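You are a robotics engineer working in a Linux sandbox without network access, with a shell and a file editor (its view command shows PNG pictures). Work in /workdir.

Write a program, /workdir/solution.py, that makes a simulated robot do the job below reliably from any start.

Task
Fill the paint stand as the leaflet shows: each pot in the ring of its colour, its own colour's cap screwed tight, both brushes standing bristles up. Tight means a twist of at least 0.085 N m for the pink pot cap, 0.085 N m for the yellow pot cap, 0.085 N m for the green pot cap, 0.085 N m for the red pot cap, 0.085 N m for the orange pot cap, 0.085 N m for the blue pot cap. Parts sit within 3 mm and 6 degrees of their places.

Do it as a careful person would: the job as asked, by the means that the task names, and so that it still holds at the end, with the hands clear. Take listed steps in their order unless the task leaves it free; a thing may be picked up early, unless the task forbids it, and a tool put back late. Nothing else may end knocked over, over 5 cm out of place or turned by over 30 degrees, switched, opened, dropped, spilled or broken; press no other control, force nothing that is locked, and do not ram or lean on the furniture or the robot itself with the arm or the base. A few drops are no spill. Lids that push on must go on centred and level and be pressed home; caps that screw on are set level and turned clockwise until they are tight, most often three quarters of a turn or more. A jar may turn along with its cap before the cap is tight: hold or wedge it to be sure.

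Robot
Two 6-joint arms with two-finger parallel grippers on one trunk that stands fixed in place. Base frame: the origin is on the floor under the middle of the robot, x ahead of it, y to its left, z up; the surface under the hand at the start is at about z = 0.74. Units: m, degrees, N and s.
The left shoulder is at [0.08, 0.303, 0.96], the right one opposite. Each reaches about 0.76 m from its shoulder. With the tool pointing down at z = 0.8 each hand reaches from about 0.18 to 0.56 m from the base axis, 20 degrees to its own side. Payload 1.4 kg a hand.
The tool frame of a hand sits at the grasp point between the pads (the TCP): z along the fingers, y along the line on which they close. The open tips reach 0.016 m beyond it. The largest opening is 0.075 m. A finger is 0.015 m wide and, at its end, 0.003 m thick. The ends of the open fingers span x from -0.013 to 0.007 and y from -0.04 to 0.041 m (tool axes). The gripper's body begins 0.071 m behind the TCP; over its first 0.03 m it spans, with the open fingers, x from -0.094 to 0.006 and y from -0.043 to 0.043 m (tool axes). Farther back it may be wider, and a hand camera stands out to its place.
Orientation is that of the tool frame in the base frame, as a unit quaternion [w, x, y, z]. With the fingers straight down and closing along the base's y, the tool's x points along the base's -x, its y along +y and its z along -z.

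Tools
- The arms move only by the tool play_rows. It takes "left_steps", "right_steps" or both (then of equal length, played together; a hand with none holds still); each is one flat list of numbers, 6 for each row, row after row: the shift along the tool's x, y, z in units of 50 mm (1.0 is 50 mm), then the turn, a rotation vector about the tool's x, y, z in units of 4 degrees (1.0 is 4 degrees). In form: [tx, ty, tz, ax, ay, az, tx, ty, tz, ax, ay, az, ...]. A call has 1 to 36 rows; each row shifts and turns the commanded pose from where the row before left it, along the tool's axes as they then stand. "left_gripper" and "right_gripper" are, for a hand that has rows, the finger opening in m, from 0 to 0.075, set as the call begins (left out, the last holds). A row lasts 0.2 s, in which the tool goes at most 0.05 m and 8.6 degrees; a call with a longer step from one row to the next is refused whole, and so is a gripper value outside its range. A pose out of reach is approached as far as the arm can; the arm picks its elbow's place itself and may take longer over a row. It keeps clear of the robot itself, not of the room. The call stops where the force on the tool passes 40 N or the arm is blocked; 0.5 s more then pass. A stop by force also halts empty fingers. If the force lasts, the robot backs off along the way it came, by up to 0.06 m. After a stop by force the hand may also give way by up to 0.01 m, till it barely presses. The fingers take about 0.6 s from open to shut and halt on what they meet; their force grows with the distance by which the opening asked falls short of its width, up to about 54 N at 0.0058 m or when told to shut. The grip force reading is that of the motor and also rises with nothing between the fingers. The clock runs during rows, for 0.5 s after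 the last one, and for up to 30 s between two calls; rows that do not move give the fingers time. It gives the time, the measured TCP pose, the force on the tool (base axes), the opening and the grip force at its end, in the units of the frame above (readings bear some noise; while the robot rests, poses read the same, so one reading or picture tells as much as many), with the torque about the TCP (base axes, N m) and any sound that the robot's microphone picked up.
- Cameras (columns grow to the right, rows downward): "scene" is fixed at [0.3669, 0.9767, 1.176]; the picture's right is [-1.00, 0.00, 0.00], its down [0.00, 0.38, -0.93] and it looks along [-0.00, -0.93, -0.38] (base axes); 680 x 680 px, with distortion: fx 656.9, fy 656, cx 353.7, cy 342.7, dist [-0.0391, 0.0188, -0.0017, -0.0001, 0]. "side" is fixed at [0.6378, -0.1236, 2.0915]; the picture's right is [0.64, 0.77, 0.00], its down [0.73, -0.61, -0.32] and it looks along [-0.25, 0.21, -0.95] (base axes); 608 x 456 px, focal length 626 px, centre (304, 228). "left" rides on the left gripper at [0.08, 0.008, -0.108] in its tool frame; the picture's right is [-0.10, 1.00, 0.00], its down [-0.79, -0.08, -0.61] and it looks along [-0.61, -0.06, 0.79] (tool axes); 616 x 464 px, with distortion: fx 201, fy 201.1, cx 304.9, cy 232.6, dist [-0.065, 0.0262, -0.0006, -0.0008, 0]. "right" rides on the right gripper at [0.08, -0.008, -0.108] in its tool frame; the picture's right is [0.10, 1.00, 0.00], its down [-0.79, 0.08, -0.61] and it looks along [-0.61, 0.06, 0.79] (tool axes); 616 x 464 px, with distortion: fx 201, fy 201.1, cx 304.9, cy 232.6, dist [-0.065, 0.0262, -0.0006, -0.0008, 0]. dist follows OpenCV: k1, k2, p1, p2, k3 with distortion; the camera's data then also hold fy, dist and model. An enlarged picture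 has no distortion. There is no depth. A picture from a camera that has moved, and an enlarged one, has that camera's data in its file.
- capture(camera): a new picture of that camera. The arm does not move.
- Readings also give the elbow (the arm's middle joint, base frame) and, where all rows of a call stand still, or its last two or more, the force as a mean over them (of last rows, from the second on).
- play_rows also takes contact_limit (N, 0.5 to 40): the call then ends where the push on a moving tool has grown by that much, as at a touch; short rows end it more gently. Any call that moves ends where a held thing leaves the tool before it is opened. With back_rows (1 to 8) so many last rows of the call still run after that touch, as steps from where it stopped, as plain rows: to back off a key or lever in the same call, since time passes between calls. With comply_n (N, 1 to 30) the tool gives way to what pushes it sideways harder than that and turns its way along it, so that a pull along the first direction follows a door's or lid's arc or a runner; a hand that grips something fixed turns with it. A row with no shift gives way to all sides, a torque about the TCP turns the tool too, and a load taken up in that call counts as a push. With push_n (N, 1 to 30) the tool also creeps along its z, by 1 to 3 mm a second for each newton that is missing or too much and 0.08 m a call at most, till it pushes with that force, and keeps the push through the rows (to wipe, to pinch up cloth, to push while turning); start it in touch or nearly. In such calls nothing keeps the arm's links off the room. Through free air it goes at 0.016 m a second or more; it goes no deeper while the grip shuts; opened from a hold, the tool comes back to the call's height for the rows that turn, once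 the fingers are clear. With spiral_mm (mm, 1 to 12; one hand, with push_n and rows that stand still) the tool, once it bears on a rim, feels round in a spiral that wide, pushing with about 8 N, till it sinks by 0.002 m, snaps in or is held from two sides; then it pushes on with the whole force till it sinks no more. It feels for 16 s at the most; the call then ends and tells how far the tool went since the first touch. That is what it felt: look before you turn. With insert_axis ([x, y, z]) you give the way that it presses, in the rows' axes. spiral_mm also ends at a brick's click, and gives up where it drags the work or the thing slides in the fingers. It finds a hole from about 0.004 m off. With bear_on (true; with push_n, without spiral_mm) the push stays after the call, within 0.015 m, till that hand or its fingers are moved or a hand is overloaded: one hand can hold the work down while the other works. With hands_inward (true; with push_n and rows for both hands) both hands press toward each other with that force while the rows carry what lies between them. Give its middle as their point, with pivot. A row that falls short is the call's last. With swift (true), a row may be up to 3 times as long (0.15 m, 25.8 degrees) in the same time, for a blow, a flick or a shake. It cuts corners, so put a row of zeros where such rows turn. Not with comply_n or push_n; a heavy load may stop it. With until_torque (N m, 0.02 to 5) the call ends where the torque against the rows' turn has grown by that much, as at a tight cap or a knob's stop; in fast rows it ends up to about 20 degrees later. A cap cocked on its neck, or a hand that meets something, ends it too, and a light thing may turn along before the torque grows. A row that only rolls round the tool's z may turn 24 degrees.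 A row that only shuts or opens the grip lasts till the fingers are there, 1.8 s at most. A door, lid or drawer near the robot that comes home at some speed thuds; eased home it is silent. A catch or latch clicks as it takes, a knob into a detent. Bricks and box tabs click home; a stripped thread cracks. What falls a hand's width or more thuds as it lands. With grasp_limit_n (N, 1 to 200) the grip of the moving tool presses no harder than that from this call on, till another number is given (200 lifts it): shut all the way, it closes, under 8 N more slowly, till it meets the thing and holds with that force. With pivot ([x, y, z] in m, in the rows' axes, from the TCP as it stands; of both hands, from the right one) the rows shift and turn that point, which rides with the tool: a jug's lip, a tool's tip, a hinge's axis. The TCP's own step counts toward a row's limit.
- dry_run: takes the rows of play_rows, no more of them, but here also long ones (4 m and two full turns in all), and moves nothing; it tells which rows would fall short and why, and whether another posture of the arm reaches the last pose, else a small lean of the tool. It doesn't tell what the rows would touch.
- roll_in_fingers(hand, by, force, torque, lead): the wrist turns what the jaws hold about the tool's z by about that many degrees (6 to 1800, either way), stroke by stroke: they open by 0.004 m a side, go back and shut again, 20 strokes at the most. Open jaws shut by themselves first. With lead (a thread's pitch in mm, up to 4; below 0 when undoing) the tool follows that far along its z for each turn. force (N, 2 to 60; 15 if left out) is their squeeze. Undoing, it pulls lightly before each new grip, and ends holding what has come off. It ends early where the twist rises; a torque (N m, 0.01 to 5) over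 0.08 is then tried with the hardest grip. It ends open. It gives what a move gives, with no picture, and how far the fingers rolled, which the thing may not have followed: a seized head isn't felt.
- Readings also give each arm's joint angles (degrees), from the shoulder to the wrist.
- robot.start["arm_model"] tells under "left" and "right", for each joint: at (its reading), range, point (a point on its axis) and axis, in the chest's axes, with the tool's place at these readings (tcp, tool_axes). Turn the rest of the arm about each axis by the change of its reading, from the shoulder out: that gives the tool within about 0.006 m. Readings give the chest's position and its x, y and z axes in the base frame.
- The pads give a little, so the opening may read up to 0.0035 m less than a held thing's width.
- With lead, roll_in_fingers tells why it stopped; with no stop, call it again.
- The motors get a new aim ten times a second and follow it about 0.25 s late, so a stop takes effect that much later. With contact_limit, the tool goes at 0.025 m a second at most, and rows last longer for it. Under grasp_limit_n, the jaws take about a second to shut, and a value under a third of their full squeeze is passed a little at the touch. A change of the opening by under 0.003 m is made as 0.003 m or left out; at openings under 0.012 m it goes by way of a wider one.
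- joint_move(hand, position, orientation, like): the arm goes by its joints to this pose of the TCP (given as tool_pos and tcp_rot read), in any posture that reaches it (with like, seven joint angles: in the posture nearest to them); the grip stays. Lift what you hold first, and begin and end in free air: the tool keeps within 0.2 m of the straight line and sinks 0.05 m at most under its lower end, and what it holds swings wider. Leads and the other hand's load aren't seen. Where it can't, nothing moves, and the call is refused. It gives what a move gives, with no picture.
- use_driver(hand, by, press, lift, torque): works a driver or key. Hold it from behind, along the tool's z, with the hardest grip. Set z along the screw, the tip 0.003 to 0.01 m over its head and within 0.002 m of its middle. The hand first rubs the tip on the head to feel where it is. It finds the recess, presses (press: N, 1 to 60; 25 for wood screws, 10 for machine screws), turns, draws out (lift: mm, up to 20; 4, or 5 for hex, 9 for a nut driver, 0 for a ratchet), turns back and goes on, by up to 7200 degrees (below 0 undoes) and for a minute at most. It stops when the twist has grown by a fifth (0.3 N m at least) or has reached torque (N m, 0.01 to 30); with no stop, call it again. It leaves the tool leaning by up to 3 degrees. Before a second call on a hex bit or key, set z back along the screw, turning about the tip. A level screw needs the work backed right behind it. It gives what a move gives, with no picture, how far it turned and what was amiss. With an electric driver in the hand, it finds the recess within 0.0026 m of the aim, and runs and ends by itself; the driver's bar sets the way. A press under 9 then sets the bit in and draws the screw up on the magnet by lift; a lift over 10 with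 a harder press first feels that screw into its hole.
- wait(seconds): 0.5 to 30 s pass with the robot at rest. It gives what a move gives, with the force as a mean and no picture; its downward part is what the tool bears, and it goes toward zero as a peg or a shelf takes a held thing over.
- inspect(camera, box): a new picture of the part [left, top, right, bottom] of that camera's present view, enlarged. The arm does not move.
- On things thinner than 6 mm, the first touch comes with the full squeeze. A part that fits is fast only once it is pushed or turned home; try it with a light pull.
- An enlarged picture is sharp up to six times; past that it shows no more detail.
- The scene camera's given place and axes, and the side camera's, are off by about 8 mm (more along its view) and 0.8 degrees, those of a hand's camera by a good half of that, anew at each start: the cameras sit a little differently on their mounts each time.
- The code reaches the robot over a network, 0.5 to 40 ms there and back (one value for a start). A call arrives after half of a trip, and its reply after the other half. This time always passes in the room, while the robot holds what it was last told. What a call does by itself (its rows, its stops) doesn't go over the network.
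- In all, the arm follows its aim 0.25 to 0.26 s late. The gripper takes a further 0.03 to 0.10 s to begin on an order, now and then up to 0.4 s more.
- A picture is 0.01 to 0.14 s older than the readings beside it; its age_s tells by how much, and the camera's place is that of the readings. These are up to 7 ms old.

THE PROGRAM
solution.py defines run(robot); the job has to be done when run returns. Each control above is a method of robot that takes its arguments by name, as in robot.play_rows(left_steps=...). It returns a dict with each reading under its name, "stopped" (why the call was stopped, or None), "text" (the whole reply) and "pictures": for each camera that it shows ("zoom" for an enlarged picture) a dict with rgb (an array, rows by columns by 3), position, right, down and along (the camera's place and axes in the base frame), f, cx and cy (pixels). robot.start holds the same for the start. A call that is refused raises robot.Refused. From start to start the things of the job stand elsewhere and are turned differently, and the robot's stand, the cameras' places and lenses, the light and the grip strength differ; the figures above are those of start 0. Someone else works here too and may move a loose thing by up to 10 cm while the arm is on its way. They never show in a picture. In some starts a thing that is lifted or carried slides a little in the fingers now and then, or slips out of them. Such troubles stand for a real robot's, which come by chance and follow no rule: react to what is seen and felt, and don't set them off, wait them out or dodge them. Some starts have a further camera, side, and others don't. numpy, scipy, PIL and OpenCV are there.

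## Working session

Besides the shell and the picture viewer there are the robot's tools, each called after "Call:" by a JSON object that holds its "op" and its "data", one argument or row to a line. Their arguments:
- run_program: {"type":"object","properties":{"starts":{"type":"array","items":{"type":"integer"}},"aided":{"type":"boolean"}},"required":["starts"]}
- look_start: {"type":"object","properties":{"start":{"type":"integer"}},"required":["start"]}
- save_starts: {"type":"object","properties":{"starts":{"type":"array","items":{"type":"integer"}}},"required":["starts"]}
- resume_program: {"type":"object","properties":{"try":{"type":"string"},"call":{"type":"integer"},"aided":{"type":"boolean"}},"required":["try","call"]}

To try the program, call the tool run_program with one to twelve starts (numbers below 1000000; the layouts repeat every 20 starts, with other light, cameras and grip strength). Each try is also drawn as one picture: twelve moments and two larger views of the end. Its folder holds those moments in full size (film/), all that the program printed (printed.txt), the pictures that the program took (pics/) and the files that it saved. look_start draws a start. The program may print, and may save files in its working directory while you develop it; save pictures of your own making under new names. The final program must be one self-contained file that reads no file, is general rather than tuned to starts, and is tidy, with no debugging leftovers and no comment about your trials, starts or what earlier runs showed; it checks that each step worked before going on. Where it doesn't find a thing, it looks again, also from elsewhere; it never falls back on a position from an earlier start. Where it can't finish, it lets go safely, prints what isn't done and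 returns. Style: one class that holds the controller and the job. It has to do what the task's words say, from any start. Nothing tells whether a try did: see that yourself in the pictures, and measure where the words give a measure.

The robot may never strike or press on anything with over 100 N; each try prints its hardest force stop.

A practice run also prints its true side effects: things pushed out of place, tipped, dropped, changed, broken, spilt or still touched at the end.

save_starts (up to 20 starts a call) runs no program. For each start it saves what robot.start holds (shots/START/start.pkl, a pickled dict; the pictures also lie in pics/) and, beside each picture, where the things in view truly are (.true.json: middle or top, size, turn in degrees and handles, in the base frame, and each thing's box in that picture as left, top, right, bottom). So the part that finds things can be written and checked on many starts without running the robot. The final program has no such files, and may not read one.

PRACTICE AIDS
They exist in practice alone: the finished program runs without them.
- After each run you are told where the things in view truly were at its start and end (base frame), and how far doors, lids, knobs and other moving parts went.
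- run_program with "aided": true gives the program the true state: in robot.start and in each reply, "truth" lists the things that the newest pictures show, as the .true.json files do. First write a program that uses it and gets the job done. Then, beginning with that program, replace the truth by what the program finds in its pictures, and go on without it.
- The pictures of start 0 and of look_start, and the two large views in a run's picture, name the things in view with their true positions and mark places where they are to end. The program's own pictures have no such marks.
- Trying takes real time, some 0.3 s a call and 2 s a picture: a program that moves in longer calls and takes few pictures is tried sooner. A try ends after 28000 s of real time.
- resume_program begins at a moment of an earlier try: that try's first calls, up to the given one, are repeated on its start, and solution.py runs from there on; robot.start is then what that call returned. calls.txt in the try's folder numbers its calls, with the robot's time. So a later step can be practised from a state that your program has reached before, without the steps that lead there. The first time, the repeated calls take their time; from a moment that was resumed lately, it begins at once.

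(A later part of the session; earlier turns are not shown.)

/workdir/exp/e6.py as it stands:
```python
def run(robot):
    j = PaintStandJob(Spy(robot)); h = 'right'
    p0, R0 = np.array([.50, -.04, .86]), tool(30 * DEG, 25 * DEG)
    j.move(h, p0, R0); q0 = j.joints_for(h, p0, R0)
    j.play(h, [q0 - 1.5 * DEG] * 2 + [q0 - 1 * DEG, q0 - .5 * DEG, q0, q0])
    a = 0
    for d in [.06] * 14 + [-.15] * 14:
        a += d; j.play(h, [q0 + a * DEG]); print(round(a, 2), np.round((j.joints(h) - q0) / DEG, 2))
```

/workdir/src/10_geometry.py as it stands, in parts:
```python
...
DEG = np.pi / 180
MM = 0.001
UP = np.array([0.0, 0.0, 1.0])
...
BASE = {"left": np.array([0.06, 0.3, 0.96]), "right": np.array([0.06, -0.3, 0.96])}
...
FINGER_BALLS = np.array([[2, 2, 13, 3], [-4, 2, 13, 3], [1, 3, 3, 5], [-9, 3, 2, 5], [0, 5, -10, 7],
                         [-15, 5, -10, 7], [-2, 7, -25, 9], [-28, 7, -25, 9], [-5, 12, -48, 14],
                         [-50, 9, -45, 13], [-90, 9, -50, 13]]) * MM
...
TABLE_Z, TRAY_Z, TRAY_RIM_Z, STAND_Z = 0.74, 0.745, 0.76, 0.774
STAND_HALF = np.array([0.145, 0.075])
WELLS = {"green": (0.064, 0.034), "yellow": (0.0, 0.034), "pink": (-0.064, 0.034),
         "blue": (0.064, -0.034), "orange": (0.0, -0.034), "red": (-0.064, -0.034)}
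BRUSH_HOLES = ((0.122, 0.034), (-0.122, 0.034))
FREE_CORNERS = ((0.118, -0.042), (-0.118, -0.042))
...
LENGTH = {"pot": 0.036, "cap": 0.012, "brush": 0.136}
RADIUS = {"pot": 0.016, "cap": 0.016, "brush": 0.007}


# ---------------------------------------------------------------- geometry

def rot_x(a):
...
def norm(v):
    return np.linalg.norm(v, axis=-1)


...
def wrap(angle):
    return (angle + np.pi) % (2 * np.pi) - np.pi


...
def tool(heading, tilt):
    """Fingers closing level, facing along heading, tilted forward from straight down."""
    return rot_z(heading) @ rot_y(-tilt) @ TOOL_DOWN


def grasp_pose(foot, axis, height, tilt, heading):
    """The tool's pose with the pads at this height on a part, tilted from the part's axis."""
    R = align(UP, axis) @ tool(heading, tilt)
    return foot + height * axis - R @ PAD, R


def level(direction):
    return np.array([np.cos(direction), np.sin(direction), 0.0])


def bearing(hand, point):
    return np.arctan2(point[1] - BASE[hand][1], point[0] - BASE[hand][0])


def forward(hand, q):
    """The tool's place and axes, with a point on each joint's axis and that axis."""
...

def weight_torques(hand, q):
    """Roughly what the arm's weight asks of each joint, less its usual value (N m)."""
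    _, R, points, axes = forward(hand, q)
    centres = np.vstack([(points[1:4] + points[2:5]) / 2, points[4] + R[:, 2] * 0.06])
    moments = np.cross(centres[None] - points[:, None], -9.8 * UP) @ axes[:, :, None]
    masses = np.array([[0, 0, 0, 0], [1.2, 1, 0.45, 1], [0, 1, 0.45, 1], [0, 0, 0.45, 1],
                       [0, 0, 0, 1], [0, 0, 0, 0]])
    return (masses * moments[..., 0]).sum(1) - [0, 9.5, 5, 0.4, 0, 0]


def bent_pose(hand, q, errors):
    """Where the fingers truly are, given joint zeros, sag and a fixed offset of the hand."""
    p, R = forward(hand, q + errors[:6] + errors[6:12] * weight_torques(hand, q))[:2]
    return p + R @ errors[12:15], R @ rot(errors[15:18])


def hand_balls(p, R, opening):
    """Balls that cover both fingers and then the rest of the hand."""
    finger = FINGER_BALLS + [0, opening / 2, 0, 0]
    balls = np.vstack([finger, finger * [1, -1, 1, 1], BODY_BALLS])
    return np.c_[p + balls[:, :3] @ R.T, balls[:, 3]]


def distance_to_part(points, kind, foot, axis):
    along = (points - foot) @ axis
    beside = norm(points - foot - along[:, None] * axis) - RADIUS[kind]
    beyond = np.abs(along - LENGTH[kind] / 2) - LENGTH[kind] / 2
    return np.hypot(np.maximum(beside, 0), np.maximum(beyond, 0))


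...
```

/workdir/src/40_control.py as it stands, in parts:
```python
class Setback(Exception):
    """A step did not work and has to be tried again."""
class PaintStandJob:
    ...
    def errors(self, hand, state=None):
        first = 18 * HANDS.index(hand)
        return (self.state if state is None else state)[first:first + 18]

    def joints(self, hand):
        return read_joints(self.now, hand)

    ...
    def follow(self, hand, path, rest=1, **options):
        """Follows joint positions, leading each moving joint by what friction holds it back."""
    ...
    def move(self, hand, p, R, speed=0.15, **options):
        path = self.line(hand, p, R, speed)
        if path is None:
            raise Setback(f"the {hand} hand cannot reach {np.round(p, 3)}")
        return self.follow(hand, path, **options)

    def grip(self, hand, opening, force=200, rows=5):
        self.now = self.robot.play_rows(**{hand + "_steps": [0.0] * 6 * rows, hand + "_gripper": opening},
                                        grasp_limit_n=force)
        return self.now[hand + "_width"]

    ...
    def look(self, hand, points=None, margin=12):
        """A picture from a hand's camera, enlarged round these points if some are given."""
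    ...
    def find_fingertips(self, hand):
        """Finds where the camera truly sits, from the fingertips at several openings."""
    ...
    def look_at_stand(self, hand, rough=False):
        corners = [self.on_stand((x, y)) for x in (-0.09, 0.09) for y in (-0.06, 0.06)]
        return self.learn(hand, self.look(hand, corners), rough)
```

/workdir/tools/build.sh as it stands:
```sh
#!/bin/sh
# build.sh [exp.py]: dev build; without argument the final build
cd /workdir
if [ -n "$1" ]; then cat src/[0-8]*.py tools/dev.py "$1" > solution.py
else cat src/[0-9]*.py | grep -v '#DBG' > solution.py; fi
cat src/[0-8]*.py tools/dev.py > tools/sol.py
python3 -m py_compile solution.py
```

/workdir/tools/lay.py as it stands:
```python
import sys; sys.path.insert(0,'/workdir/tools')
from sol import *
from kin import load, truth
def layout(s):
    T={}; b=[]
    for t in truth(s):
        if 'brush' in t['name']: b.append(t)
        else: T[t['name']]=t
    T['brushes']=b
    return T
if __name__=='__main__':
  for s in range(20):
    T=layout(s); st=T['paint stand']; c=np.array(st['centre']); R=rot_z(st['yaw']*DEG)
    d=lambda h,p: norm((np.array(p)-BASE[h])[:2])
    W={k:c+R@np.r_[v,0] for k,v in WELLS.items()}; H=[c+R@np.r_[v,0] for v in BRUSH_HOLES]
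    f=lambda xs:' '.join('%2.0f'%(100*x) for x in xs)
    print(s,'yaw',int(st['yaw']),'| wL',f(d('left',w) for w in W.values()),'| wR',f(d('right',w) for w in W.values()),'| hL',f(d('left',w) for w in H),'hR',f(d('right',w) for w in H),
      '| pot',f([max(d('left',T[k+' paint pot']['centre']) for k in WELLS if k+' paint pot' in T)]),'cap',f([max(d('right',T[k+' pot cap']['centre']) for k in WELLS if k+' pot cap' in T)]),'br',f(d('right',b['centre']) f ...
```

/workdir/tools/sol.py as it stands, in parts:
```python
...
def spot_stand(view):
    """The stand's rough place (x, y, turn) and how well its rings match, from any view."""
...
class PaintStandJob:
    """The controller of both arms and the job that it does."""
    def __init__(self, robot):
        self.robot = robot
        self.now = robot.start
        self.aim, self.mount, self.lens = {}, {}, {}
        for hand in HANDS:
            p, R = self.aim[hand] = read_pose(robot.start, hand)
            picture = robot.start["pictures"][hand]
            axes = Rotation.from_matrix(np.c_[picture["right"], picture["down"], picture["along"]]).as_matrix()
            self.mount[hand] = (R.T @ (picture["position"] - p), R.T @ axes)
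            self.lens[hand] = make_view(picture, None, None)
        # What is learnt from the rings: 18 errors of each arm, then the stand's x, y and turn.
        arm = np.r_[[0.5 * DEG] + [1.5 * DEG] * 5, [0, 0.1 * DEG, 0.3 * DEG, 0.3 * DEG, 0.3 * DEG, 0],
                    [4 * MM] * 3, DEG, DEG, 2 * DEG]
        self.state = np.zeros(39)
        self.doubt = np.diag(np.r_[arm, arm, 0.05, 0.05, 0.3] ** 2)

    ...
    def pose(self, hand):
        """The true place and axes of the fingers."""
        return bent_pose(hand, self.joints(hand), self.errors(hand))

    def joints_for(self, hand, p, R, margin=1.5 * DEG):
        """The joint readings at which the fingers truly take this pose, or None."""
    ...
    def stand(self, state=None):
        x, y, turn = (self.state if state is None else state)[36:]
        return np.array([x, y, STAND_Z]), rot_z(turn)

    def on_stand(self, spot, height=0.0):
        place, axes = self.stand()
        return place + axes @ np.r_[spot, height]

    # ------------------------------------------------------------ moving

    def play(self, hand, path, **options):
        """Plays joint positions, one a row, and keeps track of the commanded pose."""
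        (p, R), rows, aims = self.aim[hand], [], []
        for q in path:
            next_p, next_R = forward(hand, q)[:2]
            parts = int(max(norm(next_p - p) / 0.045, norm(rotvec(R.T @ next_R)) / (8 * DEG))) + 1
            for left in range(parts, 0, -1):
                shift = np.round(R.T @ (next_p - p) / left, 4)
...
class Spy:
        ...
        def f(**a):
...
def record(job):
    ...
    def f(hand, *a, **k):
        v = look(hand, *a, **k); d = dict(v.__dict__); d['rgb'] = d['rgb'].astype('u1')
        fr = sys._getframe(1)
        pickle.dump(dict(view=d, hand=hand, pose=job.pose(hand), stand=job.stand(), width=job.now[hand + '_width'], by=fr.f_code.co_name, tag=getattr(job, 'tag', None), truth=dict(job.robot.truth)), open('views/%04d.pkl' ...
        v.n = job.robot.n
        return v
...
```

```bash
cd /workdir && sed -i 's/^def level(direction):/def facing(direction):/' src/10_geometry.py && python3 - <<'E'
s=open('src/40_control.py').read()
s=s.replace('''        # What is learnt from the rings''','''        self.parts = [make_part(kind, colour) for kind in ("pot", "cap") for colour in WELLS]
        self.parts += [make_part("brush", "purple") for _ in BRUSH_HOLES]
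        self.stand_found = False
        # What is learnt from the rings''')
s=s.replace('''    # ------------------------------------------------------------ moving
''','''    def load(self, hand):
        return next((part for part in self.parts if part.hand == hand), None)

    def held_pose(self, hand):
        """The true foot and axis of what a hand holds."""
        (p, R), part = self.pose(hand), self.load(hand)
        return p + R @ part.held_foot, R @ part.held_axis

    def clearance(self, hand, p, R, opening, target=None):
        """How far the hand stays from all but its target; with no target, its load counts too."""
        balls, load = hand_balls(p, R, opening), self.load(hand)
        fingers = np.arange(len(balls)) < 2 * len(FINGER_BALLS)
        gaps = [np.where(fingers & (target is not None), 1.0, balls[:, 2] - TRAY_RIM_Z - balls[:, 3])]
        if load and not target:
            line = load.held_foot + np.outer(np.linspace(0, LENGTH[load.kind], 9), load.held_axis)
            balls = np.vstack([balls, np.c_[p + line @ R.T, np.full(9, RADIUS[load.kind])]])
        centres, radii = balls[:, :3], balls[:, 3]
        if self.stand_found:
            place, axes = self.stand()
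            local = (centres - place) @ axes
            gap = norm(np.maximum(np.c_[np.abs(local[:, :2]) - STAND_HALF, local[:, 2]], 0)) - radii
            gaps.append(gap[~fingers | (local[:, 2] < 0)] if target else gap)
        for part in self.parts:
            near_target = target and part.colour == target.colour and part.placed and part.kind != "brush"
            if part.foot is not None and not part.hand and part is not target and not near_target:
                gaps.append(distance_to_part(centres, part.kind, part.foot, part.axis) - radii)
        return np.concatenate(gaps).min()

    # ------------------------------------------------------------ moving
''')
open('src/40_control.py','w').write(s)
s=open('src/10_geometry.py').read()
s=s.replace('''def distance_to_part(''','''def make_part(kind, colour):
    """A part's record: where it lies (foot, axis) or, with hand set, where it sits in that tool's frame."""
    return SimpleNamespace(kind=kind, colour=colour, name=f"{colour} {kind}", placed=False,
                           foot=None, axis=UP, hand=None, held_foot=None, held_axis=None)


def distance_to_part(''')
open('src/10_geometry.py','w').write(s)
E
cat > src/50_plan.py <<'E'

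    # ------------------------------------------------------------ planning

    def stance(self, hand, part, foot, axis, grasp, swing=0.0):
        """The cheapest way to stand at a part with this grasp (height, tilt): cost and heading.

        swing is how far the hand has to turn to either side there."""
        height, tilt = grasp
        toward = bearing(hand, foot)
        headings = toward + np.arange(-80, 81, 10) * DEG if axis[2] > 0.7 else [np.arctan2(axis[1], axis[0])]
        best = (np.inf, None)
        for heading in sorted(headings, key=lambda h: abs(h - toward)):
            cost = abs(tilt - EASY_TILT) / (12 * DEG) + abs(wrap(heading - toward)) / (40 * DEG)
            if cost > best[0]:
                break
            elbow, gap = np.inf, np.inf
            for turn, lift in ((0, 0), (0, 0.03), (0, 0.06)) + (((swing, 0), (-swing, 0)) if swing else ()):
                p, R = grasp_pose(foot + lift * UP, axis, height, tilt, heading + turn)
                q = self.joints_for(hand, p, R, 8 * DEG)
                if q is None:
                    elbow = 0
                    break
                elbow = min(elbow, q[2])
                gap = min(gap, self.clearance(hand, p, R, OPENING[part.kind], part))
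            if elbow > 30 * DEG and gap > 0:
                cost += max(55 * DEG - elbow, 0) / (8 * DEG) + max(0.014 - gap, 0) / (3 * MM)
                best = min(best, (cost, heading))
        return best

    def stances(self, part, foot, axis=UP, swing=0.0):
        """Cost and heading for each hand and grasp that can work on a part at this place."""
        found = {(hand, grasp): self.stance(hand, part, foot, axis, grasp, swing)
                 for hand in HANDS for grasp in grasps(part.kind)}
        return {way: stance for way, stance in found.items() if stance[1] is not None}
E
python3 - <<'E'
s=open('/workdir/src/10_geometry.py').read()
s=s.replace('''RADIUS = {"pot": 0.016, "cap": 0.016, "brush": 0.007}
''','''RADIUS = {"pot": 0.016, "cap": 0.016, "brush": 0.007}
OPENING = {"pot": 0.048, "cap": 0.046, "brush": 0.032}
WELL_DEPTH, HANDLE_GRIP, FERRULE_GRIP = 0.013, 0.045, 0.098
EASY_TILT = 15 * DEG
''')
s=s.replace('''def facing(direction):''','''def grasps(kind):
    """The grasps that suit a kind of part: the pads' height on it and the tool's tilt."""
    if kind == "brush":
        return [(FERRULE_GRIP, tilt) for tilt in np.arange(45, 76, 5) * DEG]
    lowest = 0.016 if kind == "pot" else 0.002
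    return [(lowest + 0.005 * np.cos(tilt) + 0.007 * np.sin(tilt), tilt) for tilt in np.arange(0, 51, 5) * DEG]


def facing(direction):''')
open('/workdir/src/10_geometry.py','w').write(s)
E
cat > tools/offplan.py <<'E'
import sys; sys.path.insert(0,'/workdir/tools')
from sol import *
from kin import load
from lay import layout
def job_for(s):
    j=PaintStandJob(SimpleNamespace(start=load(s))); T=layout(s); st=T['paint stand']
    j.state[36:]=[*st['centre'][:2],st['yaw']*DEG]; j.stand_found=True; k=0
    for part in j.parts:
        if part.kind=='brush':
            b=T['brushes'][k]; k+=1; part.axis=facing((b['yaw']+90)*DEG); part.foot=np.array(b['centre'])-part.axis*.068
        else:
            t=T[part.colour+(' paint pot' if part.kind=='pot' else ' pot cap')]; part.foot=np.array(t['centre'])-UP*LENGTH[part.kind]/2
    return j
if __name__=='__main__':
  for s in map(int,sys.argv[1:]):
    j=job_for(s); out=[]; t0=time.time()
    for k,part in enumerate(j.parts):
        if part.kind=='brush':
            goal=j.on_stand(BRUSH_HOLES[k-12],-.008); puts=j.stances(part,goal)
            w=min(puts,key=puts.get) if puts else None
            takes={t:j.stance('right',part,part.foot,part.axis,(FERRULE_GRIP,t*DEG))[0] for t in range(60,111,5)}
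            tm=min([t for t in takes if takes[t]<99],default=None)
            mx=max([w[1][1]/DEG for w in puts if w[0]=='right'],default=0)
            out.append('B:%s take>=%s Rput<=%.0f'%((w[0][0].upper()+'%.0f(%.0f)'%(w[1][1]/DEG,puts[w][0])) if w else 'NONE',tm,mx))
        else:
            goal=j.on_stand(WELLS[part.colour],-WELL_DEPTH if part.kind=='pot' else .014)
            takes=j.stances(part,part.foot); puts=j.stances(part,goal,UP,20*DEG if part.kind=='cap' else 0)
            d={w:takes[w][0]+puts[w][0] for w in takes if w in puts}; best=(np.inf,'NONE')
            if d: w=min(d,key=d.get); best=(d[w],w[0][0].upper()+'%.0f'%(w[1][1]/DEG))
            if best[0]>5:
              for c in FREE_CORNERS:
                r=j.stances(part,j.on_stand(c))
                a={w:takes[w][0]+r[w][0] for w in takes if w in r}; b={w:puts[w][0]+r[w][0] for w in puts if w in r}
                if a and b:
                    wa,wb=min(a,key=a.get),min(b,key=b.get); c=max(a[wa],b[wb])+3
                    if c<best[0]: best=(c,wa[0][0].upper()+'%.0f>'%(wa[1][1]/DEG)+wb[0][0].upper()+'%.0f'%(wb[1][1]/DEG))
            out.append('%s(%.0f)'%(best[1],best[0]))
        part.foot,part.axis,part.placed=goal,UP,True
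    print(s,' '.join(out[:6]),'|',' '.join(out[6:12]),'|',' '.join(out[12:]),'%.0fs'%(time.time()-t0),flush=True)
E
tools/build.sh exp/e6.py && (python3 tools/offplan.py 0 1 2 3 4 5 6 7 8 9 > /tmp/a.txt & python3 tools/offplan.py 10 11 12 13 14 15 16 17 18 19 > /tmp/b.txt; wait); cat /tmp/a.txt /tmp/b.txt
```

```text
0 L15(0) L15(0) L15(0) L15(0) L15(0) L15(0) | L15(0) R20(2) L15(0) L20(1) L20(2) L15(0) | B:L45(2) take>=70 Rput<=75 B:L45(2) take>=70 Rput<=75 4s
1 L20(2) L30(2) L40(4) L15(0) L20(1) L30(3) | R20(2) R30(4) R15>L40(7) R25(2) R15>L20(4) L40(5) | B:L45(2) take>=100 Rput<=75 B:L55(3) take>=100 Rput<=75 6s
2 L35(4) L25(2) L20(1) L25>R35(6) L40(4) L30(2) | R40(5) R25(3) R15(1) R35(3) R20(2) R15(0) | B:L55(3) take>=100 Rput<=75 B:L45(2) take>=100 Rput<=75 5s
3 L15(0) L15(0) L15(0) L15(0) L15(0) L15(0) | R25(2) R15(1) R15(1) R20(1) R15(1) R15(0) | B:L45(2) take>=70 Rput<=75 B:L45(2) take>=70 Rput<=75 5s
4 L15(0) L15(0) L20(1) L15(0) L15(0) L25(2) | R25(2) R20(2) R20(2) R40(4) R35(5) L30(2) | B:L45(2) take>=90 Rput<=75 B:L45(2) take>=90 Rput<=75 5s
5 L35(3) L20>R20(4) L20>R30(6) L30(2) R35(4) L25>R40(8) | R15(1) R20(2) R30(4) R20(1) R30(4) R40(5) | B:L45(2) take>=95 Rput<=75 B:R50(3) take>=100 Rput<=75 5s
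6 L15(0) L15(0) L15(0) L20(1) L15(0) L15(0) | L25(2) R35(4) L30(2) L40(4) R25(3) R15(0) | B:L45(2) take>=80 Rput<=75 B:L45(2) take>=75 Rput<=75 5s
7 L25(2) L15(0) L15(0) L30(3) L20(1) L15(0) | R25(2) R15(1) R15(1) R15(0) R15(1) R15(0) | B:L45(2) take>=80 Rput<=75 B:L45(2) take>=85 Rput<=75 5s
8 L15(0) L15(0) L15(0) L15(0) L15(0) L15(0) | L15(0) R15(1) R15(1) R15(0) R15(2) L15(0) | B:L45(2) take>=65 Rput<=75 B:L45(2) take>=65 Rput<=75 5s
9 L45(5) L30(3) L25(2) L45(5) L30(3) L25(2) | R20>L45(9) R25>L30(6) R20>L20(5) R40(5) R35(4) R25(2) | B:L65(4) take>=100 Rput<=75 B:L45(2) take>=100 Rput<=75 5s
10 L45(7) L40(4) L35(3) L45>R40(8) R45(5) L45(5) | R40(5) R30(3) R15(1) R40(5) R30(3) R15(0) | B:R60(4) take>=95 Rput<=75 B:L45(2) take>=100 Rput<=75 5s
11 L15(0) L15(1) L30(3) L15(0) L15(0) L25(2) | R15(1) R15(1) R25(3) R20(1) R25(3) R35(3) | B:L45(2) take>=90 Rput<=75 B:R45(2) take>=90 Rput<=75 5s
12 L15(0) L15(0) L15(0) L15(0) L15(0) L15(0) | L30(3) R15(2) R15(1) R20(1) R15(1) R15(0) | B:L45(2) take>=70 Rput<=75 B:L45(2) take>=70 Rput<=75 5s
13 L15>R35(7) L40(5) L30(3) L40(5) L30(3) L20(1) | R35(4) R40(5) R40(7) R25(2) R25(3) R30(3) | B:R45(2) take>=85 Rput<=75 B:L45(2) take>=85 Rput<=75 6s
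14 L15(1) L15(0) L25(2) L15(1) L25(2) L35(4) | R15(1) R15(1) R15(1) R30(2) R25(3) R20(1) | B:L45(2) take>=70 Rput<=75 B:L45(2) take>=70 Rput<=75 5s
15 L25(2) L15(0) L15(0) L15(0) L15(0) L15(0) | L30(2) R35(5) L30(3) R15(1) R25(3) L20(1) | B:L45(2) take>=80 Rput<=75 B:L45(2) take>=80 Rput<=75 5s
16 L15(1) L15(0) L15(0) L15(0) L15(0) L15(0) | R15(1) R15(1) R15(1) R15(0) R15(1) R15(0) | B:L45(2) take>=65 Rput<=75 B:L45(2) take>=65 Rput<=75 4s
17 L30(4) L25(2) L25(2) L15(0) L15(0) L20(1) | L30(3) R20>L25(6) L30(2) R30(2) L40(5) L20(1) | B:L45(2) take>=90 Rput<=75 B:L45(2) take>=90 Rput<=75 5s
18 L15>R25(5) L40(4) L35(3) L35(3) L25(2) L20(1) | R15(1) R20(2) R30(3) R15(0) R15(1) R20(1) | B:R45(2) take>=90 Rput<=75 B:L45(2) take>=90 Rput<=75 5s
19 L15(0) L15(0) L15(0) L15(0) L15(0) L15(0) | L20(1) R25>L15(6) L20(1) L35(3) L30(3) L15(0) | B:L45(2) take>=80 Rput<=75 B:L45(2) take>=80 Rput<=75 5s
```

```bash
cd /workdir && python3 - <<'E'
s=open('src/40_control.py').read()
s=s.replace('''    def grip(self, hand, opening''','''    def above(self, hand, p, R, height):
        """The joints for a pose raised to this height, and drawn toward easy reach if it must be."""
        easy = BASE[hand] + 0.35 * facing(bearing(hand, p))
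        for share in np.arange(0, 1, 0.05):
            q = self.joints_for(hand, np.r_[(p + share * (easy - p))[:2], max(p[2], height)], R)
            if q is not None and (q[2] > 28 * DEG or p[2] >= height):
                return q
        return None

    def travel(self, hand, p, R):
        """Goes to a true pose over everything on the table, no higher than is needed."""
        if not self.parked[other(hand)] and not self.load(other(hand)):
            self.park(other(hand))
        self.cross(hand, p, R)

    def cross(self, hand, p, R):
        goal, opening = self.joints_for(hand, p, R), self.now[hand + "_width"]
        for height in np.arange(0.83, 1.1, 0.025):
            up, over = self.above(hand, *self.pose(hand), height), self.above(hand, p, R, height)
            if goal is None or up is None or over is None:
                break
            crossing = joint_steps(hand, up, over)
            poses = [bent_pose(hand, q, self.errors(hand)) for q in [up] + crossing]
            if min(self.clearance(hand, *pose, opening) for pose in poses) > 0.018:
                self.parked[hand] = False
                path = joint_steps(hand, self.joints(hand), up) + crossing + joint_steps(hand, over, goal)
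                if not self.follow(hand, path or [goal], rest=2):
                    raise Setback(f"the {hand} hand met something on its way")
                return
        raise Setback(f"the {hand} hand has no free way to {np.round(p, 3)}")

    def park(self, hand):
        outward = np.sign(BASE[hand][1]) * 45 * DEG
        self.cross(hand, BASE[hand] + 0.3 * facing(outward), tool(outward, EASY_TILT))
        self.parked[hand] = True

    def grip(self, hand, opening''')
s=s.replace('''        self.stand_found = False
''','''        self.stand_found = False
        self.parked = dict.fromkeys(HANDS, False)
''')
open('src/40_control.py','w').write(s)
s=open('src/10_geometry.py').read()
s=s.replace('''def bearing(hand, point):''','''def other(hand):
    return HANDS[1 - HANDS.index(hand)]


def bearing(hand, point):''')
s=s.replace('''def weight_torques(''','''def joint_steps(hand, start, end):
    """Even steps from one set of joint angles to another, one for each row."""
    way = norm(forward(hand, end)[0] - forward(hand, start)[0])
    count = int(np.ceil(max(way / 0.03, np.abs(end - start).max() / (6 * DEG)) - 0.02))
    return [start + (end - start) * (step + 1) / count for step in range(count)]


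def weight_torques(''')
open('src/10_geometry.py','w').write(s)
E
cat > exp/e7.py <<'E'
def tname(part): return part.colour + (' paint pot' if part.kind == 'pot' else ' pot cap')
def true_part(j, part):
    T = j.robot.truth
    if part.kind == 'brush':
        b = T['brush%d' % (j.parts.index(part) - 12)]; ax = facing((b['yaw'] + 90) * DEG); return np.array(b['centre']) - ax * .068, ax
    return np.array(T[tname(part)]['centre']) - UP * LENGTH[part.kind] / 2, UP
def lookout(j, hand, turn, radius=.33, z=.95, tilt=18):
    j.travel(hand, (BASE[hand] + radius * facing(turn)) * [1, 1, 0] + z * UP, tool(turn, tilt * DEG))
def calib(j, hand):
    c = j.stand()[0]; b = bearing(hand, c)
    for dh, tilt, z in ((0, 15, .90), (45, 25, .87), (-45, 25, .87), (0, 38, .87), (20, 5, .89)):
        R = tool(b + dh * DEG, tilt * DEG); p = c * [1, 1, 0] + [0, 0, z] - .03 * facing(b)
        while j.joints_for(hand, p, R, 15 * DEG) is None: p = p - .01 * facing(b)
        j.travel(hand, p, R); j.look_at_stand(hand, True)
def run(robot):
    j = PaintStandJob(Spy(robot)); record(j); T = j.robot.truth; rng = np.random.default_rng(int(abs(robot.start['left_tool_pos'][0]) * 1e4))
    for h in HANDS: j.park(h)
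    best = (0, None)
    for h in HANDS:
        s = -np.sign(BASE[h][1]); lookout(j, h, 0); j.find_fingertips(h); j.grip(h, .075); j.tag = 'survey'; j.look(h)
        lookout(j, h, s * 35 * DEG); found = spot_stand(j.look(h)); print(found)
        if found[0] > best[0]: best = found
    j.state[36:] = best[1]; j.stand_found = True; j.tag = 'stand'
    for h in HANDS[::-1]: calib(j, h)
    print(j.state[36:], T['paint stand'])
    for part in j.parts: part.foot, part.axis = true_part(j, part)
    for part in j.parts:
        h = 'left' if part.kind == 'pot' else 'right'; j.tag = part.name
        if part.kind == 'brush':
            ways = [((g, t * DEG), np.arctan2(part.axis[1], part.axis[0])) for g in (HANDLE_GRIP, FERRULE_GRIP) for t in range(70, 106, 5) if j.stance(h, part, part.foot, part.axis, (g, t * DEG))[1] is not None]
        else: ways = [(w[1], s[1]) for w, s in j.stances(part, part.foot).items() if w[0] == h and s[0] < 4]
        grasp, heading = ways[rng.integers(len(ways))]
        p, R = grasp_pose(part.foot, part.axis, *grasp, heading); ends = [part.foot, part.foot + part.axis * LENGTH[part.kind]]
        j.travel(h, p + .075 * UP, R)
        if abs(j.now[h + '_width'] - OPENING[part.kind]) > .002: j.grip(h, OPENING[part.kind], rows=2)
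        j.look(h); j.look(h, ends, 35); j.move(h, p + (.04 if part.kind == 'pot' else .028) * UP, R, .05, rest=2); j.look(h, ends, 40)
    for h in HANDS: j.park(h)
E
tools/build.sh exp/e7.py
```

```text
(no output)
```

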